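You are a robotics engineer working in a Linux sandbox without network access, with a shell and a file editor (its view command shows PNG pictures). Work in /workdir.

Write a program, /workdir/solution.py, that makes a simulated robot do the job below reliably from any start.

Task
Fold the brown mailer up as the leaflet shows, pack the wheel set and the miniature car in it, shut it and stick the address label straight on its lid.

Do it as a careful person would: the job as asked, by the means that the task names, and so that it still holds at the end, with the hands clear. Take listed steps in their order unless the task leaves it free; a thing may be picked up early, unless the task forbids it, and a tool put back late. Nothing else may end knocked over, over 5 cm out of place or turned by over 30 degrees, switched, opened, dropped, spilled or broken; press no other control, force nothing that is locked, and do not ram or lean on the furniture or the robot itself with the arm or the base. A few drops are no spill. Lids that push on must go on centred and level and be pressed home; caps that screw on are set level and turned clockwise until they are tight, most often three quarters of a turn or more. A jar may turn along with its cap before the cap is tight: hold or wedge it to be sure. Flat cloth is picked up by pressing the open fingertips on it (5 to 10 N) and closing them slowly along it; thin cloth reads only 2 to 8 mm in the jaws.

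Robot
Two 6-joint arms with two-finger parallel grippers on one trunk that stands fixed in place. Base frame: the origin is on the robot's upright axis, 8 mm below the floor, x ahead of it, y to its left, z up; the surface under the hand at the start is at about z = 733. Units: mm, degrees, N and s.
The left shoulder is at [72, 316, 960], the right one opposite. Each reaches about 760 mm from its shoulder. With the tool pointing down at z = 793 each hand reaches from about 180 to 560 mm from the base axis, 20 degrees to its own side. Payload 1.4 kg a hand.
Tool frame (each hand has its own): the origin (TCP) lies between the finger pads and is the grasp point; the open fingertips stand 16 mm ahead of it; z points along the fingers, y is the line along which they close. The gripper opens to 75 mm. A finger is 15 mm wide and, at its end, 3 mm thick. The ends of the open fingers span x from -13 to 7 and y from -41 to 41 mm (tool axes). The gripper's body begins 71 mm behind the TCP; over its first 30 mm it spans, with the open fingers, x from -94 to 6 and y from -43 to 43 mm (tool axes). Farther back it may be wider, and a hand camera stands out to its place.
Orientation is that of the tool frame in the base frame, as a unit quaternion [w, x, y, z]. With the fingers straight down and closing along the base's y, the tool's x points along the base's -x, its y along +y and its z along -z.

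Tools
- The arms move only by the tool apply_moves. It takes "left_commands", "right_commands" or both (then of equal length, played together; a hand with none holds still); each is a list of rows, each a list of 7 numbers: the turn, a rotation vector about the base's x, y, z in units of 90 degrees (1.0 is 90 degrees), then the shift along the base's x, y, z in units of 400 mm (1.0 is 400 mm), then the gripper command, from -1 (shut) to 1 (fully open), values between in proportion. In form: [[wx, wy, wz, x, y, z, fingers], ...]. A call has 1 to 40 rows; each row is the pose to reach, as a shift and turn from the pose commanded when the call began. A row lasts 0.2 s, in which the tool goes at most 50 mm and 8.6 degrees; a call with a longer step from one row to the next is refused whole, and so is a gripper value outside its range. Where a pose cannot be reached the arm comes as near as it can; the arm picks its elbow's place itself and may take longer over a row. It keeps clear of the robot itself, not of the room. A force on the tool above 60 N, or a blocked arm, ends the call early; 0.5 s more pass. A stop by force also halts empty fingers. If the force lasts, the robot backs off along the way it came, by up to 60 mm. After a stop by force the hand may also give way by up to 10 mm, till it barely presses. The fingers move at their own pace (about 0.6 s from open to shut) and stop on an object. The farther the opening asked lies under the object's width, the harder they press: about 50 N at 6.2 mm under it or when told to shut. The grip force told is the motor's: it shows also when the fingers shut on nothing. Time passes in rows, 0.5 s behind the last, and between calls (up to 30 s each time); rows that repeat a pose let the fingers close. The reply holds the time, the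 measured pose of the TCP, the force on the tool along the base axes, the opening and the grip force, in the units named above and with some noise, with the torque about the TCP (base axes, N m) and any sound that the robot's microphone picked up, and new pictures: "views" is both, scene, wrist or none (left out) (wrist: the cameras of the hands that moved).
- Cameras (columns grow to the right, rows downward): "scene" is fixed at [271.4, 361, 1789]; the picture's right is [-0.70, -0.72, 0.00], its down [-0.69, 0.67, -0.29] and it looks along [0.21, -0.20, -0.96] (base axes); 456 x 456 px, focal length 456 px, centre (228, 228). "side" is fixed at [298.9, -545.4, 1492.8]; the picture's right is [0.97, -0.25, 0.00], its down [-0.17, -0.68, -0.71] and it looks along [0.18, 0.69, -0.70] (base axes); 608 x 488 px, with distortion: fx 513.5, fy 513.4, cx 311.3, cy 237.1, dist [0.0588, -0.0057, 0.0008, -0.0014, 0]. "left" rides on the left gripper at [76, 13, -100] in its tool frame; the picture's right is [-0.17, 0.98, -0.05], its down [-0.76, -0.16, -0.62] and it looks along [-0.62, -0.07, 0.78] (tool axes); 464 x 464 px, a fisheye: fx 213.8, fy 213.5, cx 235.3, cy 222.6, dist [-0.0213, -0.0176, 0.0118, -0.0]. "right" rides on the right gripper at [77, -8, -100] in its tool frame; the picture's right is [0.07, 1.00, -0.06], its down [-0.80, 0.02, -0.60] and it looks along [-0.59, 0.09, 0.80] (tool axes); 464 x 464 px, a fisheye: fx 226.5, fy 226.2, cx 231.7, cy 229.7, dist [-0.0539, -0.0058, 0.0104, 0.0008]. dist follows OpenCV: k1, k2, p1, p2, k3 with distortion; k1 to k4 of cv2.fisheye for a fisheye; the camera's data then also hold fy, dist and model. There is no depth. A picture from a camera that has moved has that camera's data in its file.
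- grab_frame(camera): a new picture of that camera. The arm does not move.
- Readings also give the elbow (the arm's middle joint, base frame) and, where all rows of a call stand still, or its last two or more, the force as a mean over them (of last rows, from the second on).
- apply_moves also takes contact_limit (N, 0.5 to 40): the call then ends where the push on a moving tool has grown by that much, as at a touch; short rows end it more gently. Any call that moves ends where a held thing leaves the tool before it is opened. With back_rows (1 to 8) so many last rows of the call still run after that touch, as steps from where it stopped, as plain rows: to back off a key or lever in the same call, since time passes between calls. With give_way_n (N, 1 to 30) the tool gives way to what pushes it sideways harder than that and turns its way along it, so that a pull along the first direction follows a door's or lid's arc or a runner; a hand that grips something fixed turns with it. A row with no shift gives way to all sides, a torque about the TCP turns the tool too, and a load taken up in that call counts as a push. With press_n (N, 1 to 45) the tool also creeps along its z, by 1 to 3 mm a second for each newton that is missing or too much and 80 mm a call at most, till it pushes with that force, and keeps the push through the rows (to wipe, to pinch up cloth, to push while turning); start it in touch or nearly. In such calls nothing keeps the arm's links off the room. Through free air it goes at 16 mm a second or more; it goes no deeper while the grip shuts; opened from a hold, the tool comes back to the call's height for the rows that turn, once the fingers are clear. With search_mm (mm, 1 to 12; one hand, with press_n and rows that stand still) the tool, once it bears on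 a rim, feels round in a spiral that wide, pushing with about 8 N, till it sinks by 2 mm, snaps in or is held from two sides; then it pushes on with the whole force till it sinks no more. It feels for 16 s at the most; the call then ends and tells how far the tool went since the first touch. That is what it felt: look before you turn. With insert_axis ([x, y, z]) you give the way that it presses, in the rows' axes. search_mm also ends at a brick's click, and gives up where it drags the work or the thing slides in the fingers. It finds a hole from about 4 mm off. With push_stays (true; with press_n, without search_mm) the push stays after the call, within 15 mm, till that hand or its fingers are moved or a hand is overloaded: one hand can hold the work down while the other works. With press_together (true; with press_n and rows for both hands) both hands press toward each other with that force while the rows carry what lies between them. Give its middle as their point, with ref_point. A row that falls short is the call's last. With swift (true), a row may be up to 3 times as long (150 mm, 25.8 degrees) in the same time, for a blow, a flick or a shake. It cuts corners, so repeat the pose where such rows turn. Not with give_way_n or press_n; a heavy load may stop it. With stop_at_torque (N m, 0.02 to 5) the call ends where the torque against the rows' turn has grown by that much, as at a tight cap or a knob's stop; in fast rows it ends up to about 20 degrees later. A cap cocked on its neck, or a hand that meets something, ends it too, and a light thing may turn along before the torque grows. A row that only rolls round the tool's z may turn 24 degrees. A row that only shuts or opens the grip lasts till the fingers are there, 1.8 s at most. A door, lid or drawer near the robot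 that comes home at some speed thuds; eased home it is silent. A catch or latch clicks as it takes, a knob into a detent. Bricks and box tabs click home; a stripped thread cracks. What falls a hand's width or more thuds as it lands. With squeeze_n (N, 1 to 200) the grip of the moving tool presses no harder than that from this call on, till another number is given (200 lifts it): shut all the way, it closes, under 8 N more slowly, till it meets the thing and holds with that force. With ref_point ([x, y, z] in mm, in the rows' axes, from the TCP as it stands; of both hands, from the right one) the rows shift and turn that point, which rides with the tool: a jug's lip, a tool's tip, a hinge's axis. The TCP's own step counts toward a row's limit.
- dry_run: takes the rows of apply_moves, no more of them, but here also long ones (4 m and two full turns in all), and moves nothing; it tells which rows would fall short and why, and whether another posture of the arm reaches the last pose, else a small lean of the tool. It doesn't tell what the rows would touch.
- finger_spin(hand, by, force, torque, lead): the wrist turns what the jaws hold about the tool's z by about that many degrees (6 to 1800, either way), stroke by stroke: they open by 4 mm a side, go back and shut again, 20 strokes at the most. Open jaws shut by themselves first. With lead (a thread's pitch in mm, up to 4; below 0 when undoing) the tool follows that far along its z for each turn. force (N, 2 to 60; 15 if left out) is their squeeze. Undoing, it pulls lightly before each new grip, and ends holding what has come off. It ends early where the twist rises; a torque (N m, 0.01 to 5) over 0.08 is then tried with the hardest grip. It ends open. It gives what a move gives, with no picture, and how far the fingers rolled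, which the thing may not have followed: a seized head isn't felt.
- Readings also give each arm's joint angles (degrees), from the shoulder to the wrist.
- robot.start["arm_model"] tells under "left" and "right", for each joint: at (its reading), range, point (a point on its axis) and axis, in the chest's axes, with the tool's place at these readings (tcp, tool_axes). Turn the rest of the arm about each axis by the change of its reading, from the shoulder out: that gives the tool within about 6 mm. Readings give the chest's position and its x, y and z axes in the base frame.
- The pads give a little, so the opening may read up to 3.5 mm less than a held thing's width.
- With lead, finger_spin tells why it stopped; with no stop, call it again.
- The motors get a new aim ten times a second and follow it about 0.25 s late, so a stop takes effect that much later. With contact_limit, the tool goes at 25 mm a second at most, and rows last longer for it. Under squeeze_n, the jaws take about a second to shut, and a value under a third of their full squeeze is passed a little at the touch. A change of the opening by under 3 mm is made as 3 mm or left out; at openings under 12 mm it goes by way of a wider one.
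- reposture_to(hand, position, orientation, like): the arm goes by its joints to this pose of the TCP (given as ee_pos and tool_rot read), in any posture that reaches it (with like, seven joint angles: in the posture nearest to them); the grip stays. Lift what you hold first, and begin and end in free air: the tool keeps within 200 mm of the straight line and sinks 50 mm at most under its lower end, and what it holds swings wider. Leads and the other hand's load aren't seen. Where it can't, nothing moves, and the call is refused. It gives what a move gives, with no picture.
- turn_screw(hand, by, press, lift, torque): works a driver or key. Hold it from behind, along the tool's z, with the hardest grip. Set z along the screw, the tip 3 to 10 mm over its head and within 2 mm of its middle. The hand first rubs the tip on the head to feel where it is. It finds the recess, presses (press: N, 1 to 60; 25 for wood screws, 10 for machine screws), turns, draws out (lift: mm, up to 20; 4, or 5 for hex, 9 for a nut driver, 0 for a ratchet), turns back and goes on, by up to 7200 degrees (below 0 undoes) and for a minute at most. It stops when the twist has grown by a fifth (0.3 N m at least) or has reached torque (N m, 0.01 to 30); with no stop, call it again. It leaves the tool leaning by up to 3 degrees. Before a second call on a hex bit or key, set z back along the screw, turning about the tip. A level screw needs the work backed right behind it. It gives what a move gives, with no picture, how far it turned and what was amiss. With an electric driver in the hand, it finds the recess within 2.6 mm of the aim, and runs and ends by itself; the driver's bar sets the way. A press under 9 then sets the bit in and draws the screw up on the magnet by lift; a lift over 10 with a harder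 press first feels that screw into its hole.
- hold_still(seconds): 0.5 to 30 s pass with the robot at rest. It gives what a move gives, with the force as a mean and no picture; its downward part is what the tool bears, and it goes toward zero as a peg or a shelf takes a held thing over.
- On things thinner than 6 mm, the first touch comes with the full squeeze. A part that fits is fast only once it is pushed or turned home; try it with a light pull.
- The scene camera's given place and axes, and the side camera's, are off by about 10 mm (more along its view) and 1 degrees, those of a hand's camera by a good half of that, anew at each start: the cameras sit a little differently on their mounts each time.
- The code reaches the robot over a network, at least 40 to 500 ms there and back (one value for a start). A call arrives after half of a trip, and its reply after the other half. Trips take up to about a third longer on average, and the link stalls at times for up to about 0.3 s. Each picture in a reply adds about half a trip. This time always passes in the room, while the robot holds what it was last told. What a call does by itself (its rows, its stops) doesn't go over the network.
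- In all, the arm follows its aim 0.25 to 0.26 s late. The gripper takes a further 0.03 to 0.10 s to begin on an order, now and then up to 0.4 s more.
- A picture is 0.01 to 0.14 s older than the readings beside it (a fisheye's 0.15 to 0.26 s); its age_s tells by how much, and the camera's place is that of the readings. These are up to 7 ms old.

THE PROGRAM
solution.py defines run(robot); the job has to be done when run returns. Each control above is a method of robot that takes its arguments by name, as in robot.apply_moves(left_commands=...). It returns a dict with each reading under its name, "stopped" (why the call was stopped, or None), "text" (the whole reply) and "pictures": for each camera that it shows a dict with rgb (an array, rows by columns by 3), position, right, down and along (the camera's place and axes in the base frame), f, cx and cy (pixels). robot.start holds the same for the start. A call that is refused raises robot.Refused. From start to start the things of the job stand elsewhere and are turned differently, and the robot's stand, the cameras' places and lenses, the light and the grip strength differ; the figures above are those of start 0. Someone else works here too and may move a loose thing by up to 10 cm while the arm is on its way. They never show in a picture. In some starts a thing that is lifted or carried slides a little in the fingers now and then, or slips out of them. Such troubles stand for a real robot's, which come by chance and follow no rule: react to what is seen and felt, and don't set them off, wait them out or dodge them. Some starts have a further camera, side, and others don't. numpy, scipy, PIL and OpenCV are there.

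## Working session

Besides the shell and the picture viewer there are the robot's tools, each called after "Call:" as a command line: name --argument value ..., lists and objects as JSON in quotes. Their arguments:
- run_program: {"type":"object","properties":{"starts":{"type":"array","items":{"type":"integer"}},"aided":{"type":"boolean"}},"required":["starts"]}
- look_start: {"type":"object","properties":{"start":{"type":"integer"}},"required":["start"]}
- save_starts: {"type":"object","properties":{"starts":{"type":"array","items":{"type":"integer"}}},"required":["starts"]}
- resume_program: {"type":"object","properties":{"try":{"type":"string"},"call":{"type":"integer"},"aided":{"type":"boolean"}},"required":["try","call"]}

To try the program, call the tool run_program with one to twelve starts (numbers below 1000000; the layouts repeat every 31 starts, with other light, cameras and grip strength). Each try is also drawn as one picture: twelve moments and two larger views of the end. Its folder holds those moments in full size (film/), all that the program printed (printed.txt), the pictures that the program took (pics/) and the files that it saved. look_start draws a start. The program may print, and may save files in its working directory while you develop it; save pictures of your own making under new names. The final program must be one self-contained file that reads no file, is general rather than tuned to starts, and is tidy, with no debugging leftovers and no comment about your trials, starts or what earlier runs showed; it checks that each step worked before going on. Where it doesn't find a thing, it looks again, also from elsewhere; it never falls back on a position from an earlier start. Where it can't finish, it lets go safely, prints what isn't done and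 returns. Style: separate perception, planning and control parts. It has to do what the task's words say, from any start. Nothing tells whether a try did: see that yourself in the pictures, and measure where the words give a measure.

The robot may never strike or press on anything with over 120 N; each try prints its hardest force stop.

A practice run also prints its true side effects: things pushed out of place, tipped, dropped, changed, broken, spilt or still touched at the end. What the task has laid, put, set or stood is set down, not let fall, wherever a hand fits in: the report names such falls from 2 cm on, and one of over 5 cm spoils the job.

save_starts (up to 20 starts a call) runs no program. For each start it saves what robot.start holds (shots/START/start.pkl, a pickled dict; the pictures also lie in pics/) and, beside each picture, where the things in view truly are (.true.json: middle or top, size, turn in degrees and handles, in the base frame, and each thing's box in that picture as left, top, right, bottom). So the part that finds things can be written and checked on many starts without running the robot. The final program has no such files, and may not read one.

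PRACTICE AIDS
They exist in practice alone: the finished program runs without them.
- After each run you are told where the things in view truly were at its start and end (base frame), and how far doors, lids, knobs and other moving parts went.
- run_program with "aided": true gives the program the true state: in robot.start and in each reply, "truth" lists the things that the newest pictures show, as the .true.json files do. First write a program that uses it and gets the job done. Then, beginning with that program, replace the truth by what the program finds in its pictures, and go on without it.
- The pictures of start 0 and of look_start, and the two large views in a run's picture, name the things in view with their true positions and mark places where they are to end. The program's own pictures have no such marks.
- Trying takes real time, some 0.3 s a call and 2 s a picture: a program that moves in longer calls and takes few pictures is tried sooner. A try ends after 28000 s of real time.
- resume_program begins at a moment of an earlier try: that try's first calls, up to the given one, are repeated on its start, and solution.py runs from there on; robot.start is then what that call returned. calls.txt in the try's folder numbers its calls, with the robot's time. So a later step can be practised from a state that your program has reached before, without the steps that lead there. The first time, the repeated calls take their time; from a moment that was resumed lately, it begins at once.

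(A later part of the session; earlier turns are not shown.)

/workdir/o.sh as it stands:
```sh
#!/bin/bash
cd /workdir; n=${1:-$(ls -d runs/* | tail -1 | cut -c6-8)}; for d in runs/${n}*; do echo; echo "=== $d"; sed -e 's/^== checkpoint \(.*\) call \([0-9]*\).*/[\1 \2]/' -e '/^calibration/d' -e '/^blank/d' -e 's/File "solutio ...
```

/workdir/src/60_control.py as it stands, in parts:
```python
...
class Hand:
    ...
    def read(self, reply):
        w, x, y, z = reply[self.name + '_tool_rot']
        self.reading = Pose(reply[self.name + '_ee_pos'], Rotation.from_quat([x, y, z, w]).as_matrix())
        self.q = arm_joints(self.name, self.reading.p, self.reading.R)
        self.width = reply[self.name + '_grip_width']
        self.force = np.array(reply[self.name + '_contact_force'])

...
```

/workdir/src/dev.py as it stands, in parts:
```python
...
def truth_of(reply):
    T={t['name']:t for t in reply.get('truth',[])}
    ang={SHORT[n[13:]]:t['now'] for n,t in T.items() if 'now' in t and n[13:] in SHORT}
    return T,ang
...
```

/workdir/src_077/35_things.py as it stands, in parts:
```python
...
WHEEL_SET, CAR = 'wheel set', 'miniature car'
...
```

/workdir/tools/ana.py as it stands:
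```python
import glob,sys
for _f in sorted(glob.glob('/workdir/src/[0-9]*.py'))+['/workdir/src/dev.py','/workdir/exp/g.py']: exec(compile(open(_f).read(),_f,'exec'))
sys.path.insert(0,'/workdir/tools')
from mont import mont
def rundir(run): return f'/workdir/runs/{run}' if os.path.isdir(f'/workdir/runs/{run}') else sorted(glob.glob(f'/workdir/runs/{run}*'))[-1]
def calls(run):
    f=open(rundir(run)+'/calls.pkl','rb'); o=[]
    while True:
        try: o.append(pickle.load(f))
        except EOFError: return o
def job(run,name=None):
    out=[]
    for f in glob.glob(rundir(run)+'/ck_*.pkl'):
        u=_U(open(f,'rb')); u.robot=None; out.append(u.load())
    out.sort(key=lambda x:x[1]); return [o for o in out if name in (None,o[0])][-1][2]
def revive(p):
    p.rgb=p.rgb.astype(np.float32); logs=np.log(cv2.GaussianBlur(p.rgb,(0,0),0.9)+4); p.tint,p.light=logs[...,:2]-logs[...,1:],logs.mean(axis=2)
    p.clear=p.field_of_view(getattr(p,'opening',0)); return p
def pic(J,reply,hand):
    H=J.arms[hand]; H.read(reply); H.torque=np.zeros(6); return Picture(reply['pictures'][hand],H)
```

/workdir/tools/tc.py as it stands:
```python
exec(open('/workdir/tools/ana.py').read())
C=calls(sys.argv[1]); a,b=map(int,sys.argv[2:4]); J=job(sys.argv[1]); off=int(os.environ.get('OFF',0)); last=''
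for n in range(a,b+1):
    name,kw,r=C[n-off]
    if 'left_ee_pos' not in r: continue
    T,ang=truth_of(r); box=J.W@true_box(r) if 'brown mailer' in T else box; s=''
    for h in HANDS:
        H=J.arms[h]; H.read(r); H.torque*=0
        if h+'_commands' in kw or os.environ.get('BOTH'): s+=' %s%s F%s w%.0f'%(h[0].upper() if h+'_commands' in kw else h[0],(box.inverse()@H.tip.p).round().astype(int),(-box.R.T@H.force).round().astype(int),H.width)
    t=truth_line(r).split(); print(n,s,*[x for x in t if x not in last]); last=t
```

Call:
run_program --starts '[31,33,44,47]' --aided true

```text
start 31: the program ran to its end; ended at 1231 s after 453 calls; force stops 0; side effects: none; picture: runs/079_start31/film.png
truly, at the start (base frame, mm): brown mailer middle [445.0, 130.0, 734.0], turned 115.0 degrees; wheel set middle [459.0, 433.0, 742.0], turned 173.0 degrees; brown mailer inside top [441.0, 128.0, 736.0], turned 115.0 degrees; miniature car middle [298.0, 484.0, 743.0], turned -175.0 degrees; address label middle [509.0, -213.0, 808.0], turned -112.0 degrees; brown mailer left lid wing middle [334.0, -32.0, 734.0], turned to 0.0 degrees (shut 90.0, open 0.0); brown mailer tuck flap middle [220.0, 25.0, 734.0], turned to -0.0 degrees (shut 90.0, open 0.0); brown mailer lid middle [292.0, 59.0, 734.0], turned to -0.0 degrees (shut 90.0, open 0.0); brown mailer left back ear middle [415.0, -4.0, 734.0], turned to 0.0 degrees (shut 90.0, open 0.0); brown mailer back wall middle [368.0, 94.0, 734.0], turned to -0.0 degrees (shut 90.0, open 0.0); brown mailer right inner wall middle [365.0, 302.0, 734.0], turned to 0.0 degrees (shut 90.0, open 0.0); brown mailer right lid wing middle [250.0, 150.0, 734.0], turned to 0.0 degrees (shut 90.0, open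 0.0); brown mailer right back ear middle [323.0, 193.0, 734.0], turned to 0.0 degrees (shut 90.0, open 0.0); brown mailer right wall top middle [379.0, 270.0, 734.0], turned to 0.0 degrees (shut 90.0, open 0.0); brown mailer right outer wall middle [394.0, 239.0, 734.0], turned to -0.0 degrees (shut 90.0, open 0.0); brown mailer left outer wall middle [495.0, 21.0, 734.0], turned to -0.0 degrees (shut 90.0, open 0.0)
truly, at the end (base frame, mm): brown mailer middle [448.0, 73.0, 734.0], turned -94.0 degrees; wheel set middle [428.0, 50.0, 745.0], turned 176.0 degrees; brown mailer inside top [452.0, 73.0, 736.0], turned -94.0 degrees; miniature car middle [438.0, 115.0, 746.0], turned 175.0 degrees; address label middle [509.0, -213.0, 808.0], turned -112.0 degrees; brown mailer right lid wing middle [439.0, -2.0, 808.0], turned to 93.6 degrees (shut 90.0, open 0.0); brown mailer right wall top middle [442.0, -12.0, 798.0], turned to 79.5 degrees (shut 90.0, open 0.0); brown mailer left lid wing middle [449.0, 148.0, 808.0], turned to 95.0 degrees (shut 90.0, open 0.0); brown mailer left wall top middle [453.0, 158.0, 798.0], turned to 79.9 degrees (shut 90.0, open 0.0); brown mailer right outer wall middle [442.0, -15.0, 766.0], turned to 89.7 degrees (shut 90.0, open 0.0); brown mailer right inner wall middle [442.0, -8.0, 767.0], turned to 99.7 degrees (shut 90.0, open 0.0); brown mailer left outer wall middle [454.0, 162.0, 766.0], turned to 89.7 degrees (shut 90.0, open 0.0); brown mailer right back ear middle [471.0, -14.0, 764.0], turned to 89.5 degrees (shut 90.0, open 0.0); brown mailer left inner wall middle [453.0, 154.0, 767.0], turned to 99.3 degrees (shut 90.0, open 0.0); brown mailer right front ear middle [412.0, -10.0, 764.0], turned to 89.5 degrees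 (shut 90.0, open 0.0); brown mailer left front ear middle [424.0, 160.0, 764.0], turned to 89.6 degrees (shut 90.0, open 0.0)
truly, parts that move: brown mailer left lid wing turns from 90 (shut) to 0 (open) degrees: 0 at the start, -10.7 to 163.1 on the way, 95 at the end; brown mailer tuck flap turns from 90 (shut) to 0 (open) degrees: -0 at the start, -55.4 to 126.9 on the way, 62.1 at the end; brown mailer lid turns from 90 (shut) to 0 (open) degrees: -0 at the start, -33.5 to 86.9 on the way, 53.8 at the end; brown mailer left back ear turns from 90 (shut) to 0 (open) degrees: 0 at the start, -44.3 to 168.4 on the way, 89.5 at the end; brown mailer back wall turns from 90 (shut) to 0 (open) degrees: -0 at the start, -0 to 151.1 on the way, 91.2 at the end; brown mailer right inner wall turns from 90 (shut) to 0 (open) degrees: 0 at the start, 0 to 104 on the way, 99.7 at the end; brown mailer right lid wing turns from 90 (shut) to 0 (open) degrees: 0 at the start, -1.4 to 160.4 on the way, 93.6 at the end; brown mailer right back ear turns from 90 (shut) to 0 (open) degrees: 0 at the start, -44.3 to 168 on the way, 89.5 at the end

start 33: the program ran to its end; ended at 1111 s after 468 calls; force stops 0; side effects: none; picture: runs/079_start33/film.png
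truly, at the start (base frame, mm): brown mailer middle [394.0, 108.0, 736.0], turned -122.0 degrees; wheel set middle [490.0, 399.0, 744.0], turned -89.0 degrees; brown mailer inside top [397.0, 106.0, 737.0], turned -122.0 degrees; miniature car middle [362.0, 407.0, 744.0], turned 138.0 degrees; address label middle [482.0, -283.0, 809.0], turned -48.0 degrees; brown mailer right wall top middle [312.0, -23.0, 736.0], turned to 0.0 degrees (shut 90.0, open 0.0); brown mailer right inner wall middle [293.0, -52.0, 736.0], turned to 0.0 degrees (shut 90.0, open 0.0); brown mailer right outer wall middle [330.0, 6.0, 736.0], turned to -0.0 degrees (shut 90.0, open 0.0); brown mailer right front ear middle [265.0, 60.0, 736.0], turned to -0.0 degrees (shut 90.0, open 0.0); brown mailer right back ear middle [407.0, -29.0, 736.0], turned to 0.0 degrees (shut 90.0, open 0.0); brown mailer left front ear middle [381.0, 244.0, 736.0], turned to -0.0 degrees (shut 90.0, open 0.0); brown mailer front wall middle [322.0, 153.0, 736.0], turned to 0.0 degrees (shut 90.0, open 0.0); brown mailer back wall middle [466.0, 63.0, 736.0], turned to -0.0 degrees (shut 90.0, open 0.0); brown mailer right lid wing middle [483.0, -67.0, 736.0], turned to 0.0 degrees (shut 90.0, open 0.0); brown mailer left outer wall middle [458.0, 209.0, 736.0], turned to -0.0 degrees (shut 90.0, open 0.0); brown mailer left wall top middle [476.0, 239.0, 736.0], turned to 0.0 degrees (shut 90.0, open 0.0)
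truly, at the end (base frame, mm): brown mailer middle [447.0, 159.0, 736.0], turned -80.0 degrees; wheel set middle [445.0, 138.0, 747.0], turned 9.0 degrees; brown mailer inside top [451.0, 160.0, 737.0], turned -80.0 degrees; miniature car middle [436.0, 195.0, 747.0], turned -172.0 degrees; address label middle [448.0, 158.0, 798.0], turned -80.0 degrees; lemon jelly jar middle [394.0, -555.0, 766.0], turned -39.0 degrees; cherry jelly jar middle [444.0, -616.0, 766.0], turned -86.0 degrees; grape jelly jar middle [514.0, -460.0, 766.0], turned -75.0 degrees; brown mailer left wall top middle [432.0, 243.0, 799.0], turned to 80.1 degrees (shut 90.0, open 0.0); brown mailer left front ear middle [402.0, 238.0, 766.0], turned to 89.5 degrees (shut 90.0, open 0.0); brown mailer left outer wall middle [432.0, 246.0, 767.0], turned to 89.6 degrees (shut 90.0, open 0.0); brown mailer left inner wall middle [433.0, 239.0, 769.0], turned to 99.2 degrees (shut 90.0, open 0.0); brown mailer left lid wing middle [435.0, 233.0, 773.0], turned to 94.4 degrees (shut 90.0, open 0.0); brown mailer left back ear middle [461.0, 248.0, 765.0], turned to 89.5 degrees (shut 90.0, open 0.0); label feeder middle [510.0, -257.0, 772.0], turned -48.0 degrees; peach jelly jar middle [590.0, -393.0, 766.0], turned -76.0 degrees
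truly, parts that move: brown mailer right wall top turns from 90 (shut) to 0 (open) degrees: 0 at the start, 0 to 90.2 on the way, 89.2 at the end; brown mailer right inner wall turns from 90 (shut) to 0 (open) degrees: 0 at the start, -0.4 to 109.6 on the way, 90.1 at the end; brown mailer right outer wall turns from 90 (shut) to 0 (open) degrees: -0 at the start, -0.1 to 90.6 on the way, 89.6 at the end; brown mailer right front ear turns from 90 (shut) to 0 (open) degrees: -0 at the start, -28 to 171.3 on the way, 89.5 at the end; brown mailer right back ear turns from 90 (shut) to 0 (open) degrees: 0 at the start, -39.6 to 171.7 on the way, 89.5 at the end; brown mailer left front ear turns from 90 (shut) to 0 (open) degrees: -0 at the start, -28 to 171.9 on the way, 89.5 at the end; brown mailer front wall turns from 90 (shut) to 0 (open) degrees: 0 at the start, 0 to 147.1 on the way, 89.2 at the end; brown mailer back wall turns from 90 (shut) to 0 (open) degrees: -0 at the start, -0 to 149.9 on the way, 91.2 at the end

start 44: the program ran to its end; ended at 577 s after 224 calls; force stops 0; side effects: none; picture: runs/079_start44/film.png
truly, at the start (base frame, mm): brown mailer middle [559.0, 182.0, 733.0], turned 76.0 degrees; wheel set middle [706.0, 407.0, 740.0], turned -8.0 degrees; brown mailer inside top [555.0, 183.0, 734.0], turned 76.0 degrees; miniature car middle [394.0, 456.0, 740.0], turned 45.0 degrees; address label middle [549.0, -189.0, 806.0], turned -86.0 degrees; brown mailer left lid wing middle [371.0, 125.0, 733.0], turned to 0.0 degrees (shut 90.0, open 0.0); brown mailer tuck flap middle [318.0, 241.0, 733.0], turned to -0.0 degrees (shut 90.0, open 0.0); brown mailer left back ear middle [452.0, 97.0, 733.0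], turned to 0.0 degrees (shut 90.0, open 0.0); brown mailer lid middle [395.0, 222.0, 733.0], turned to -0.0 degrees (shut 90.0, open 0.0); brown mailer right lid wing middle [419.0, 320.0, 733.0], turned to 0.0 degrees (shut 90.0, open 0.0); brown mailer left inner wall middle [514.0, -1.0, 733.0], turned to 0.0 degrees (shut 90.0, open 0.0); brown mailer left wall top middle [522.0, 32.0, 733.0], turned to 0.0 degrees (shut 90.0, open 0.0); brown mailer left outer wall middle [530.0, 66.0, 733.0], turned to -0.0 degrees (shut 90.0, open 0.0); brown mailer back wall middle [476.0, 203.0, 733.0], turned to -0.0 degrees (shut 90.0, open 0.0); brown mailer right back ear middle [503.0, 308.0, 733.0], turned to 0.0 degrees (shut 90.0, open 0.0); label feeder middle [592.0, -186.0, 769.0], turned -86.0 degrees
truly, at the end (base frame, mm): brown mailer middle [453.0, 83.0, 733.0], turned -3.0 degrees; wheel set middle [629.0, 483.0, 740.0], turned 19.0 degrees; brown mailer inside top [453.0, 87.0, 734.0], turned -3.0 degrees; miniature car middle [351.0, 494.0, 740.0], turned 33.0 degrees; address label middle [549.0, -189.0, 806.0], turned -86.0 degrees; brown mailer tuck flap middle [467.0, 330.0, 739.0], turned to 13.7 degrees (shut 90.0, open 0.0); brown mailer front wall middle [448.0, -1.0, 739.0], turned to 12.5 degrees (shut 90.0, open 0.0); brown mailer lid middle [462.0, 251.0, 733.0], turned to -0.0 degrees (shut 90.0, open 0.0); brown mailer right front ear middle [556.0, -6.0, 739.0], turned to 0.0 degrees (shut 90.0, open 0.0); brown mailer left lid wing middle [362.0, 257.0, 733.0], turned to 0.1 degrees (shut 90.0, open 0.0); brown mailer left front ear middle [340.0, 6.0, 739.0], turned to 0.0 degrees (shut 90.0, open 0.0); brown mailer right lid wing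 middle [562.0, 246.0, 733.0], turned to 0.1 degrees (shut 90.0, open 0.0); brown mailer right outer wall middle [573.0, 76.0, 733.0], turned to 0.0 degrees (shut 90.0, open 0.0); brown mailer back wall middle [457.0, 168.0, 733.0], turned to -0.0 degrees (shut 90.0, open 0.0); label feeder middle [592.0, -186.0, 769.0], turned -86.0 degrees; brown mailer right wall top middle [607.0, 74.0, 733.0], turned to 0.1 degrees (shut 90.0, open 0.0)
truly, parts that move: brown mailer left lid wing turns from 90 (shut) to 0 (open) degrees: 0 at the start, 0 to 0.1 on the way, 0.1 at the end; brown mailer tuck flap turns from 90 (shut) to 0 (open) degrees: -0 at the start, -0 to 42.6 on the way, 13.7 at the end; brown mailer left back ear turns from 90 (shut) to 0 (open) degrees: 0 at the start, 0 to 0 on the way, 0 at the end; brown mailer lid turns from 90 (shut) to 0 (open) degrees: -0 at the start, -0.7 to -0 on the way, -0 at the end; brown mailer right lid wing turns from 90 (shut) to 0 (open) degrees: 0 at the start, 0 to 0.1 on the way, 0.1 at the end; brown mailer left inner wall turns from 90 (shut) to 0 (open) degrees: 0 at the start, 0 to 0 on the way, -0 at the end; brown mailer left wall top turns from 90 (shut) to 0 (open) degrees: 0 at the start, 0 to 0.1 on the way, 0.1 at the end; brown mailer left outer wall turns from 90 (shut) to 0 (open) degrees: -0 at the start, -0 to -0 on the way, -0 at the end

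start 47: the program ran to its end; ended at 1187 s after 492 calls; force stops 0; side effects: none; picture: runs/079_start47/film.png
truly, at the start (base frame, mm): brown mailer middle [341.0, -96.0, 727.0], turned -107.0 degrees; wheel set middle [421.0, 283.0, 734.0], turned -32.0 degrees; brown mailer inside top [345.0, -97.0, 728.0], turned -107.0 degrees; miniature car middle [472.0, 126.0, 736.0], turned -130.0 degrees; address label middle [402.0, -372.0, 800.0], turned -72.0 degrees; brown mailer right back ear middle [390.0, -224.0, 727.0], turned to 0.0 degrees (shut 90.0, open 0.0); brown mailer right outer wall middle [306.0, -211.0, 727.0], turned to -0.0 degrees (shut 90.0, open 0.0); brown mailer right wall top middle [296.0, -244.0, 727.0], turned to 0.0 degrees (shut 90.0, open 0.0); label feeder middle [443.0, -358.0, 763.0], turned -72.0 degrees; brown mailer right inner wall middle [286.0, -277.0, 727.0], turned to 0.0 degrees (shut 90.0, open 0.0); brown mailer right lid wing middle [473.0, -240.0, 727.0], turned to 0.0 degrees (shut 90.0, open 0.0); brown mailer left front ear middle [292.0, 32.0, 727.0], turned to -0.0 degrees (shut 90.0, open 0.0); brown mailer back wall middle [422.0, -120.0, 727.0], turned to -0.0 degrees (shut 90.0, open 0.0); brown mailer right front ear middle [230.0, -176.0, 727.0], turned to -0.0 degrees (shut 90.0, open 0.0); brown mailer lid middle [502.0, -144.0, 727.0], turned to -0.0 degrees (shut 90.0, open 0.0); brown mailer left outer wall middle [375.0, 19.0, 727.0], turned to -0.0 degrees (shut 90.0, open 0.0)
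truly, at the end (base frame, mm): brown mailer middle [439.0, 155.0, 727.0], turned -80.0 degrees; wheel set middle [434.0, 133.0, 737.0], turned 10.0 degrees; brown mailer inside top [443.0, 155.0, 728.0], turned -80.0 degrees; miniature car middle [437.0, 203.0, 739.0], turned 27.0 degrees; address label middle [436.0, 152.0, 794.0], turned -81.0 degrees; grape jelly jar middle [335.0, -711.0, 757.0], turned -138.0 degrees; label feeder middle [443.0, -358.0, 763.0], turned -72.0 degrees; lemon jelly jar middle [257.0, -758.0, 757.0], turned -24.0 degrees; brown mailer left wall top middle [424.0, 238.0, 790.0], turned to 80.6 degrees (shut 90.0, open 0.0); cherry jelly jar middle [209.0, -797.0, 757.0], turned -104.0 degrees; brown mailer left front ear middle [394.0, 233.0, 757.0], turned to 89.5 degrees (shut 90.0, open 0.0); brown mailer left outer wall middle [423.0, 242.0, 758.0], turned to 89.6 degrees (shut 90.0, open 0.0); crate cover middle [213.0, 845.0, 804.0], its own corners [[-93.0, 592.0, 806.0], [399.0, 507.0, 804.0], [519.0, 1095.0, 804.0], [27.0, 1180.0, 804.0]], 100% lying open; brown mailer left lid wing middle [425.0, 229.0, 769.0], turned to 93.6 degrees (shut 90.0, open 0.0); peach jelly jar middle [468.0, -716.0, 757.0], turned -127.0 degrees; brown mailer left inner wall middle [425.0, 235.0, 760.0], turned to 98.7 degrees (shut 90.0, open 0.0)
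truly, parts that move: brown mailer right back ear turns from 90 (shut) to 0 (open) degrees: 0 at the start, -51.5 to 169.9 on the way, 89.5 at the end; brown mailer right outer wall turns from 90 (shut) to 0 (open) degrees: -0 at the start, -0.1 to 90.6 on the way, 89.6 at the end; brown mailer right wall top turns from 90 (shut) to 0 (open) degrees: 0 at the start, 0 to 98.2 on the way, 89.1 at the end; brown mailer right inner wall turns from 90 (shut) to 0 (open) degrees: 0 at the start, -0.2 to 110.1 on the way, 90.2 at the end; brown mailer right lid wing turns from 90 (shut) to 0 (open) degrees: 0 at the start, -1.4 to 162 on the way, 94.3 at the end; brown mailer left front ear turns from 90 (shut) to 0 (open) degrees: -0 at the start, -28.2 to 172 on the way, 89.5 at the end; brown mailer back wall turns from 90 (shut) to 0 (open) degrees: -0 at the start, -0 to 153 on the way, 91 at the end; brown mailer right front ear turns from 90 (shut) to 0 (open) degrees: -0 at the start, -28.2 to 171.9 on the way, 89.5 at the end
```

```bash
cd /workdir; ./o.sh 079 | grep -v "^ #[0-9]* \(minia\|wheel\)"
```

```text
=== runs/079_start31
table [176.7 554.2 737.5] 12 468.0 feeder [ 537.5 -222.8] -111 stations 410,100,10:6 410,20,-90:0 400,120,-90:11 400,-60,-100:4 410,100,-90:3
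[survey 20]
#81 left hand out of reach (row 5: meet the robot's body; short by 10.0 mm and 2.0 degrees)
[slide_blank 89]
[prise_edges 115]
 #142 fit 0.75 [0 0 0] flap=-9(-15)
[fold_back_wall 143]
[fold_front_wall 156]
 #166 l[ -90 -100 102] e[-1 0 -1] F[-2 0 1] w40 B=78 F=81 moved[ 9 -42 -83] t0
 #175 l[ -90 -100 102] e[ 1 0 -1] F[-2 -1 0] w40 F=87 moved[ 29 -31 -18] t0
[fold_left_ears 212]
#228 heard: click, click
[roll_left_wall 232]
 #242 l[ -90 -100 102] e[ 0 -2 -2] F[1 2 0] w40 moved[-98 -7 -1] t0
 #243 fit 0.78 [-1 -1 0] flap=-5(-15)
 #247 l[-85 -5 35] e[-3 -3 -1] F[-1 1 1] w9 moved[-4 0 0] t0
 #249 fit 0.75 [-1 -2 0] flap=-5(-15)
[fold_right_ears 274]
#284 heard: click, click
[roll_right_wall 288]
 #298 l[ -90 -100 102] e[-2 -1 -2] F[-1 -1 0] w40 moved[181 -3 -10] t0
 #299 fit 0.84 [ 1 -2 0] flap=-4(-15)
 #301 fit 0.84 [ 0 -3 -1] flap=-4(-15)
 #314 fit 0.80 [ 0 -2 -1] flap=-3(-15)
 #327 fit 0.77 [-1 -1 0] flap=-3(-15)
[pack 329]
 #342 l[-35 101 134] e[ 2 -3 12] F[ 1 4 -3] w2 lW=-11 flap=127 lid=-34 B=84 moved[ 1 3 -1] t0
 #366 fit 0.81 [ 1 -1 0] rbe=80(90)
 #382 fit 0.83 [ 1 -2 0] rbe=80(90)
[crease_lid 382]
 #387 l[-30 -54 32] e[ 1 -2 1] F[ 1 1 -2] w2 moved[-1 -3 1] t0
 #391 l[ -90 -100 102] e[-1 0 -1] F[-3 -1 0] w40 moved[-156 -10 7] t0
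 #396 l[-15 31 161] e[ 0 2 -1] F[ 0 -4 -1] w34 flap=97 lid=5 moved[ 0 3 -1] t0
 #398 l[-15 2 126] e[-1 3 12] F[ 1 0 -7] w40 flap=100 lid=24
 #399 l[-15 -5 113] e[ 0 1 10] F[ 1 -1 -7] w44 flap=104 lid=34
 #400 l[-15 -12 102] e[2 2 7] F[ 1 0 -4] w41 flap=109 lid=47 moved[3 3 0] t0
 #402 l[-15 -22 83] e[2 2 5] F[ 0 1 -2] w48 flap=94 lid=64 moved[1 3 0] t0
 #404 l[-15 -41 76] e[-3 -3 -4] F[ 0 1 -2] w75 flap=72 lid=83 moved[-5 -5 0] t0
 #405 l[-15 -42 60] e[0 2 4] F[ 1 2 -8] w75 flap=56 lid=86 moved[3 3 0] t0
 #411 fit 0.88 [ 1 -1 0] lid=54(71) rbe=81(90) rfe=81(90)
 #416 l[-15 -22 83] e[-1 -4 -2] F[ 0 -1 -1] w48 lid=70 moved[2 4 0] t0
 #419 l[-15 -42 60] e[0 5 3] F[ 1 1 -8] w75 flap=55 lid=86 moved[ 3 5 -2] t0
 #425 fit 0.89 [ 1 -1 0] lid=55(70) rbe=81(90)
 #430 l[-15 -22 83] e[-1 -4 -3] F[-2 -2 -1] w48 lid=72 moved[2 4 0] t0
 #432 l[-15 -41 76] e[-4 -4 -4] F[ 1 1 -3] w75 flap=70 lid=83 moved[-2 -3 0] t0
 #433 l[-15 -42 60] e[0 5 3] F[ 2 1 -9] w75 flap=56 lid=86 moved[ 4 7 -1] t0
 #439 fit 0.86 [ 1 -1 0] lid=54(69) rbe=81(90) rfe=81(90)
 #444 l[-15 -22 83] e[-1 -4 -3] F[ 1 -1 -2] w48 lid=71 moved[1 5 0] t0
 #447 l[-15 -42 60] e[-1 4 3] F[ 1 1 -9] w75 flap=56 lid=86 moved[ 1 4 -1] t0
 #453 fit 0.86 [ 1 -2 0] lid=55(71) rbe=81(90) rfe=80(90)
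do | shut | tries | <run_path>.Failure: the lid does not stay shut

=== runs/079_start33
table [180. 593.6 738.2] 7 488.0 feeder [ 500.8 -255.1] -45 stations 410,80,10:2 390,20,-90:2 380,180,-80:15 420,80,-80:4 440,160,-80:8
[survey 20]
[slide_blank 85]
 #100 fit 0.69 [4 2 0]
[prise_edges 111]
 #138 fit 0.71 [0 0 0] flap=-11(-15)
[fold_back_wall 139]
#146 right hand out of reach (row 17: meet the other arm; short by 5.0 mm and 1.0 degrees)
 #157 fit 0.59 [-1 -1 0]
[fold_front_wall 157]
 #167 l[ -90 -100 102] e[ 1 -1 0] F[-2 -1 0] w40 F=85 B=76 moved[-31 -59 -96] t0
 #188 l[-50 40 16] e[ 4 10 9] F[ 1 0 -2] w0 B=71 lbe=167
[fold_left_ears 204]
#220 heard: click, click
[roll_left_wall 224]
 #234 l[ -90 -100 102] e[ 1 0 -1] F[-1 -1 0] w40 moved[-157 -11 10] t0
[fold_right_ears 266]
#274 heard: click, click
[roll_right_wall 279]
 #289 l[ -90 -100 102] e[ 1 -1 0] F[-1 -1 0] w40 moved[101 27 2] t0
 #290 fit 0.79 [0 0 0] flap=-6(-16)
 #292 fit 0.83 [ 0 -1 -1] flap=-6(-16)
 #305 fit 0.80 [ 0 -1 -1] flap=-7(-16)
 #318 fit 0.82 [ 1 0 -1] flap=-6(-16)
[pack 320]
 #322 fit 0.80 [ 1 -1 0] flap=-12(-16)
[crease_lid 373]
 #382 l[ -90 -100 102] e[ 1 -1 0] F[-2 -1 0] w40 moved[-67 39 -2] t0
 #383 fit 0.81 [0 0 0] lfe=81(90)
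 #402 fit 0.88 [ 0 -1 0] flap=110(88) lfe=78(90)
[shut 402]
 #412 fit 0.91 [-3 -1 0] lfe=77(90)
 #415 fit 0.85 [1 1 0] flap=110(88)
label [ -0. -11.6 0. -0. -0. -0.8] 0.8076923076923077
[stick_label 418]
label [1.5 2.6 0. 0. 0. 0.4] 1.0
[smooth_label 462]

=== runs/079_start44
table [262.8 608. 733. ] 9 492.0 feeder [ 594.4 -196.5] -87 stations 440,80,0:12 440,0,-90:0 440,120,-90:10 420,100,-80:6 420,120,-90:4
[survey 20]
[slide_blank 133]
[prise_edges 159]
#163 stopped in row 9 (right hand): the arm was blocked
Backing off: stopped in row 9 (right hand): the arm was blocked; the commanded pose is now the measured one
#179 stopped in row 9 (right hand): the arm was blocked
Backing off: stopped in row 9 (right hand): the arm was blocked; the commanded pose is now the measured one
#195 stopped in row 9 (right hand): the arm was blocked
Backing off: stopped in row 9 (right hand): the arm was blocked; the commanded pose is now the measured one
#211 stopped in row 9 (right hand): the arm was blocked
Backing off: stopped in row 9 (right hand): the arm was blocked; the commanded pose is now the measured one
do | fold_back_wall | tries | <run_path>.Failure: the back wall does not stay up

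=== runs/079_start47
table [305.7 434.6 730.5] -9 488.0 feeder [ 435. -358.5] -69 stations 420,40,10:1 450,80,-90:2 450,80,-90:1 430,0,-90:0 440,160,-80:6
[survey 20]
[slide_blank 97]
[prise_edges 123]
 #150 fit 0.72 [1 0 0] flap=-10(-16)
[fold_back_wall 151]
 #164 fit 0.62 [-1 -2 0] lfe=-18(-13)
[fold_front_wall 164]
 #174 l[ -90 -100 102] e[ 0 -1 -2] F[-1 -2 1] w40 B=79 F=86 moved[ 23 37 -95] t0
[fold_left_ears 211]
#225 heard: click, click
[roll_left_wall 229]
[fold_right_ears 262]
#269 heard: click, click
[roll_right_wall 274]
 #284 l[ -90 -100 102] e[-1 0 -1] F[-2 -1 1] w40 moved[ 83 -19 -1] t0
 #285 fit 0.80 [ 1 -2 0] flap=-6(-16)
 #287 fit 0.81 [-1 -1 -1] flap=-5(-16)
 #300 fit 0.80 [ 0 -1 0] flap=-4(-16)
Backing off: the left hand did not get to its place
 #317 fit 0.76 [ 0 -1 -1] flap=-4(-16)
 #325 l[ -90 -100 102] e[ 0 0 -1] F[-3 -2 1] w40 moved[ -2 -59 10] t0
 #326 fit 0.79 [ 1 -2 0] flap=-4(-16)
[pack 329]
 #342 l[-35 101 134] e[ 3 -2 11] F[ 2 3 -2] w2 B=85 lid=-32 lW=-11 flap=125 moved[ 1 5 -1] t0
 #371 l[-45 -54 36] e[ 0 -1 1] F[0 0 0] w2 moved[ 0 -3 1] t0
[crease_lid 382]
 #391 l[ -90 -100 102] e[ 1 0 -1] F[-1 -1 0] w40 moved[-156 16 8] t0
 #392 fit 0.82 [ 1 -1 0] rfe=81(90)
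 #396 l[-15 31 161] e[-1 2 1] F[-1 -3 -1] w34 lid=7 moved[ 1 7 -2] t0
 #404 l[-15 -41 76] e[-2 -3 -4] F[ 0 0 -3] w75 lid=82 flap=97 moved[-5 -9 1] t0
 #411 fit 0.90 [ 1 -1 0] flap=111(97) rbe=80(90) rfe=81(90)
 #413 l[-15 -32 86] e[ -7 -11 -9] F[-1 0 -2] w75 
 #414 l[-15 -26 57] e[-4 -4 -4] F[ 0 1 -2] w75 moved[ 3 5 -2] t0
 #416 l[-15 -41 76] e[ -7 -10 -9] F[ 0 1 -1] w75 moved[ -5 -10 1] t0
 #417 l[-15 -42 60] e[-5 -4 -2] F[ 1 0 -5] w75 lid=92 flap=88 moved[ 2 4 -1] t0
 #423 fit 0.87 [ 1 -2 0] flap=87(93) rbe=80(90)
[shut 423]
 #436 fit 0.87 [0 2 0] rfe=81(90)
label [ 4.2 1. 0. -0. 0. -1.1] 0.7692307692307693
 #439 fit 0.89 [-1 3 0] rfe=81(90)
label [-1.5 -3.7 0. 0. 0. 0.8] 0.8269230769230769
[stick_label 442]
 #486 fit 0.91 [1 2 0] lbe=79(90) rbe=75(90)
label [ 3. 2.2 0. 0. 0. -1.1] 0.8076923076923077
[smooth_label 486]
```

View /workdir/runs/079_start33/film.png

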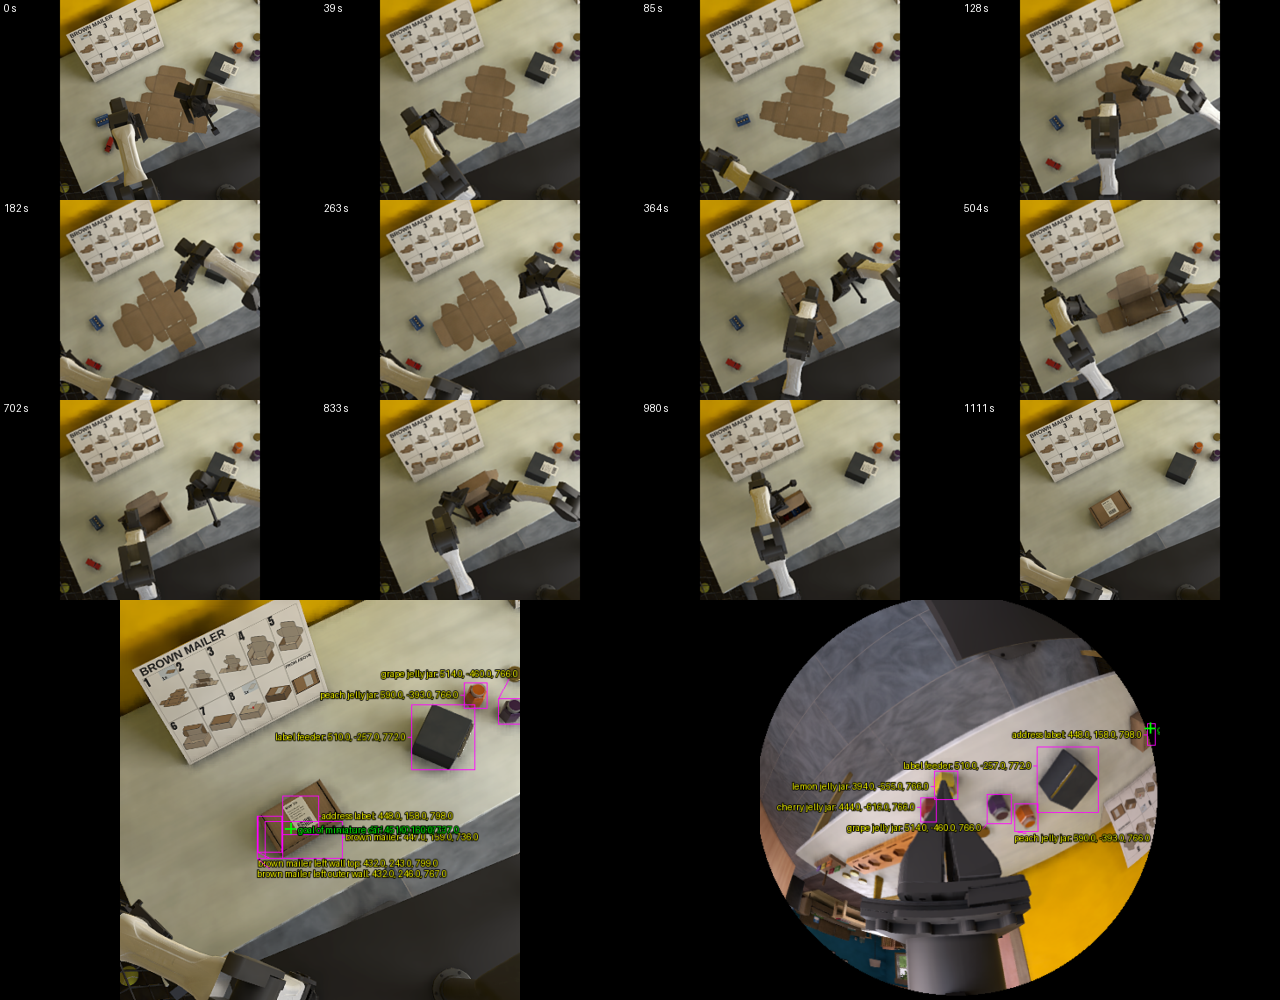

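```bash
cd /workdir; python tools/lag.py 079_start44 079_start31 079_start33 079_start47; python tools/tc.py 079_start31 393 408 | cut -c1-120; python tools/tc.py 079_start33 385 399 | cut -c1-120;  python tools/tc.py 079_start47 394 410 | cut -c1-120
```

```text
  BLOCKED 079_start44 163 right 9 9 [ 0. 14.  5. 15. 26. -7.] 242
  BLOCKED 079_start44 179 right 9 9 [ 0. 14.  6. 15. 26. -7.] 243
079_start44 [ 2. 10.  7. 20. 18.  5.] 197
079_start31 [ 3. 13. 10. 15. 26.  6.] 211
079_start33 [ 4. 12.  7. 14. 26.  6.] 208
079_start47 [ 3. 13.  6. 14. 27.  6.] 194
393  R[ 601 -174  247] F[3 2 2] w0 box [416, 95, 734] -91 t0 B=90 F=91 lid=-1 flap=74 lbe=90 lfe=90 lO=90 lT=80 lI=99 lW
394  L[-13  56 199] F[1 4 3] w75 rbe=90 rT=80
395  L[-13  46 166] F[ 0 -2 -3] w75 [417, 96, F=91 flap=85
396  L[-13  27 160] F[ 0 -4 -1] w34 [420, -92 B=91 lid=5 flap=97
397  L[-13   9 148] F[-1 -2 -4] w37 [419, 95, lid=16 flap=98
398  L[-13   1 138] F[ 1  0 -7] w40 [418, lid=24 flap=100
399  L[-13  -9 123] F[ 1 -1 -7] w44 [419, lid=34 flap=104 lfe=90
400  L[-14 -18 109] F[ 1  0 -4] w41 [422, 92, lid=47 flap=109
401  L[-13 -25  97] F[ 0 -1 -3] w42 [424, lid=57 flap=108
402  L[-14 -34  87] F[ 0  1 -2] w48 [427, 91, lid=64 flap=94
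403  L[-14 -39  76] F[ 0 -2 -2] w52 92, lid=72 flap=84
404  L[-14 -53  71] F[ 0  1 -2] w75 [423, 97, lid=83 flap=72 rfe=90
405  L[-14 -53  62] F[ 1  2 -8] w75 [426, 94, lid=86 flap=56
406  L[-17 -57  55] F[  0   3 -21] w75 lid=87 flap=39
407  L[-13 -49  80] F[0 1 0] w75 [427, 92, lid=71 flap=59
408  L[-13 -49  80] F[-1  1  0] w75
385  L[-14  57 200] F[0 5 2] w75 box [448, 158, 736] -81 t0 B=90 lid=-1 flap=74 lbe=90 lO=90 lT=80 lI=99 lW=94 rbe=90 rT
386  L[-14  49 167] F[-1 -4 -1] w75 F=91 flap=85
387  L[-15  31 161] F[-1 -2 -1] w34 [449, lid=4 flap=96
388  L[-15  11 147] F[ 0 -1 -3] w37 B=91 lid=16 flap=100
389  L[-14   6 133] F[-1 -5 -4] w40 [448, -80 lid=23 flap=112
390  L[-14   0 123] F[-1 -2 -4] w43 lid=30 flap=114
391  L[-14 -10 111] F[ 2 -2 -5] w43 lid=41 flap=116 lfe=90
392  L[-14 -18  98] F[ 2  1 -5] w43 lid=53 flap=114
393  L[-14 -23  86] F[ 1  0 -4] w48 [449, lid=62 flap=109
394  L[-13 -25  78] F[ 0  0 -4] w51 F=90 lid=68 flap=105 lbe=90
395  L[-16 -36  76] F[-1  0 -4] w75 [448, lid=74 flap=102 rT=89
396  L[-15 -38  58] F[-1 -2 -3] w75 F=89 lid=89 flap=90 lbe=90
397  L[-19 -42  51] F[ -1   0 -17] w75 [447, 159, lid=91 flap=88
398  L[-14 -38  79] F[0 2 0] w75 rT=89
399  L[-14 -38  80] F[-1  1  0] w75
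394  L[-15  57 200] F[2 6 2] w75 box [446, 157, 727] -80 t0 B=90 lid=-1 flap=73 lbe=90 lO=90 lT=81 lI=99 lW=94 rbe=90 rT
395  L[-15  49 163] F[-1 -3  0] w75 158, F=91 flap=88
396  L[-15  24 162] F[-1 -3 -1] w34 [454, -82 B=91 lid=7 flap=89
397  L[-15   7 145] F[ 0 -3 -2] w37 [453, -81 lid=19 flap=97
398  L[-14   0 134] F[ 0 -1 -3] w41 [452, lid=27 flap=101
399  L[-14  -4 119] F[ 1  0 -3] w44 [450, 156, lid=33 flap=113 lfe=90
400  L[-15 -10 107] F[ 0  1 -2] w42 [448, 155, lid=43 flap=119
401  L[-15 -16  98] F[ 0  0 -5] w42 [450, 154, lid=51 flap=117
402  L[-15 -22  88] F[ 0  0 -4] w46 lid=60 flap=112
403  L[-15 -26  77] F[-1 -1 -2] w50 [451, F=90 lid=68 flap=105 lbe=90
404  L[-16 -41  71] F[ 0  0 -3] w75 [442, 158, -80 lid=82 flap=97
405  L[-15 -41  56] F[ 0 -1 -6] w75 [440, 159, F=89 lid=91 flap=88
406  L[-18 -46  51] F[  0   1 -19] w75 [441, lid=92
407  L[-14 -34  78] F[-1  0  1] w75 [442, 158, lid=81 flap=97 rT=89
408  L[-14 -34  78] F[-1  0  0] w75
409  L[-16 -34 148] F[0 0 1] w75
410  L[-105  -46  214] F[-1  1  0] w0 R[ 84 -83 214] F[-1  1  1] w0 rfe=90 rI=90
```

```bash
cd /workdir && python tools/tc.py 079_start47 303 313 | cut -c1-110; python tools/tc.py 079_start47 265 272 | cut -c1-110;  python tools/tc.py 079_start33 270 276 | cut -c1-110; python tools/tc.py 079_start33 212 221 | cut -c1-110; cat > /tmp/a.py <<'E'
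exec(open('/workdir/tools/ana.py').read())
C=calls('079_start47')
for n in range(303,314):
    T,_=truth_of(C[n][2]); t=T.get(CAR)
    if t: print(n,t['centre'],t['yaw'],t.get('tilt'),t.get('size'))
last=None
for n in range(404,len(C)):
    a=truth_of(C[n][2])[1]
    if 'lid' in a and (last is None or abs(a['lid']-last)>.7): last=a['lid']; print(n,C[n][2]['t'],a['lid'],a.get('flap'),end=' | ')
E
python /tmp/a.py
```

```text
303  L[  34 -211  302] F[2 0 2] w0 box [437, 1, 727] -90 t0 F=91 flap=-16 lfe=90 lT=81 rfe=90 rT=89 rI=90 rW=-
304  L[ 150 -150   66] F[-1  0  0] w57 B=90 rbe=90 rO=90
305  L[ 153 -150    8] F[ 0  0 -1] w57
306  L[ 152 -151    5] F[1 0 0] w26
307  L[ 149 -152   17] F[-1  0  1] w26
308  L[-23 -30  65] F[ 2  2 -4] w26 [464, 7, -100 lbe=90 lO=90 lT=81 lI=99
309  L[-21 -30  61] F[ -1   1 -12] w26 [497, -12,
310  L[-21 -28  65] F[-2 -2  0] w27 R[ 527 -181  247] F[ 0  0 -2] w0
311  L[-22 -29  64] F[ 0 -1  1] w52 [499, -13,
312  L[-24 -33 127] F[0 0 0] w52 flap=-16
313  R[ 528 -178  246] F[0 0 0] w25
265  R[73 28 52] F[ 1  0 -2] w54 box [455, 85, 727] -89 t0 lbe=90 lfe=90 lO=90 lT=82 lI=98 rbe=99 rfe=100 rO=9
266  R[74 26 17] F[-1  1 -2] w28 [456, 86, B=88 rbe=90 rfe=90 rO=89 rT=98 rI=62
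267  R[79 28 18] F[ 1  1 -3] w23 rbe=89 rfe=89 rT=90 rI=75
268  R[84 28 20] F[1 0 0] w9 rbe=90 rfe=90 rO=90 rT=70 rI=110
269  R[85 27 16] F[ 2  1 -7] w9 [455, -90 B=89 rT=81 rI=100
270  R[85 27 13] F[  0   1 -12] w9 rT=90 rI=91
271  R[85 29 16] F[1 0 1] w9
272  R[71 28 20] F[-1  2  0] w40 rT=89 rI=90
270  R[75 27 17] F[ 0  0 -1] w28 box [389, 181, 736] -81 t0 B=89 lbe=90 lfe=90 lO=90 lT=82 lI=99 rbe=90 rfe=90
271  R[79 29 17] F[ 1  1 -4] w22 rO=90 rT=84 rI=82
272  R[80 29 19] F[ 0 -1  1] w19 rfe=89 rO=89 rT=79 rI=90
273  R[83 28 21] F[ 1 -1  1] w10 t1 rfe=90 rO=90 rT=69 rI=110
274  R[84 27 15] F[ 1  2 -8] w9 -82 t0 rT=81 rI=100
275  R[84 26 12] F[  0   2 -10] w9 rT=90 rI=90
276  R[83 28 16] F[-3  2 -1] w10
212  L[-74  31  50] F[2 0 0] w54 box [398, 21, 736] -90 t0 B=83 F=84 lbe=98 lfe=101 lO=91 lT=19 lI=83 rbe=-18 
213  L[-75  29  21] F[ 1  1 -3] w27 lbe=90 lfe=90 lO=90 lT=28 lI=131
214  L[-80  31  21] F[-1 -1  0] w20 lT=38 lI=128
215  L[-82  30  21] F[2 0 3] w12 lT=50 lI=125
216  L[-84  30  21] F[ 0 -2  3] w9 lT=58 lI=122
217  L[-85  29  19] F[-1  0 -8] w9 lT=60 lI=120
218  L[-85  29  16] F[  0   0 -11] w9 lT=69 lI=111
219  L[-85  29  16] F[ -1   0 -12] w9
220  L[-86  29  15] F[  0  -1 -10] w9 B=85 F=85 lbe=89 lfe=89 lT=83 lI=97
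221  L[-85  31  17] F[-1  0  2] w9 B=86 F=86 lbe=90 lfe=90
303 [285.0, -148.0, 736.0] 116.0 0 [78.0, 33.0, 21.0]
304 [285.0, -148.0, 736.0] 116.0 0 [78.0, 33.0, 21.0]
305 [285.0, -148.0, 736.0] 116.0 0 [78.0, 33.0, 21.0]
306 [285.0, -149.0, 736.0] 116.0 0 [78.0, 33.0, 21.0]
307 [284.0, -146.0, 747.0] 116.0 1 [78.0, 33.0, 21.0]
308 [434.0, 33.0, 796.0] 180.0 1 [78.0, 33.0, 21.0]
309 [468.0, 14.0, 796.0] 180.0 5 [78.0, 33.0, 21.0]
310 [468.0, 14.0, 796.0] 180.0 5 [78.0, 33.0, 21.0]
311 [517.0, 31.0, 739.0] 6.0 180 [78.0, 33.0, 21.0]
312 [517.0, 31.0, 739.0] 6.0 180 [78.0, 33.0, 21.0]
313 [517.0, 31.0, 739.0] 6.0 180 [78.0, 33.0, 21.0]
404 1024.3 81.6 97.3 | 405 1026.7 91.4 88.2 | 407 1034.8 81.3 97.2 | 414 1054.5 82.2 96.5 | 415 1055.5 87.2 92.4 | 416 1057.9 87.9 91.7 | 417 1060.3 91.5 88.1 | 419 1068.5 86.3 93.2 | 442 1118.4 91.4 88.1 | 447 1125.8 86.3 93.2 | 450 1132.1 91.5 88.1 | 451 1133.3 87.9 91.7 | 452 1134.1 86.3 93.2 | 453 1135.9 91.5 88.1 | 454 1137.2 87.4 92.1 | 455 1138.0 86.4 93.1 | 456 1139.8 91.5 88.1 | 457 1141.0 87.9 91.7 | 458 1141.7 86.2 93.2 | 459 1143.5 91.5 88.1 | 460 1144.7 87.4 92.1 | 461 1145.5 86.3 93.1 | 462 1147.3 91.5 88.1 | 463 1148.5 87.8 91.7 | 464 1149.2 86.3 93.2 | 465 1151.0 91.5 88.1 | 466 1152.2 88.0 91.6 | 467 1153.0 86.3 93.1 | 468 1154.8 91.5 88.1 | 469 1156.2 86.4 93.0 | 471 1159.0 91.5 88.1 | 472 1160.2 87.9 91.6 | 473 1161.2 86.3 93.2 | 474 1162.9 91.5 88.1 | 475 1164.1 88.1 91.4 | 476 1165.1 86.3 93.1 | 477 1166.9 91.5 88.1 | 478 1168.1 88.5 91.1 | 479 1169.1 86.4 93.1 | 480 1170.9 91.5 88.1 | 481 1172.0 87.6 91.9 | 482 1173.0 86.3 93.1 | 483 1174.8 91.5 88.1 | 484 1176.0 87.6 91.9 | 486 1177.9 86.4 None | 
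```

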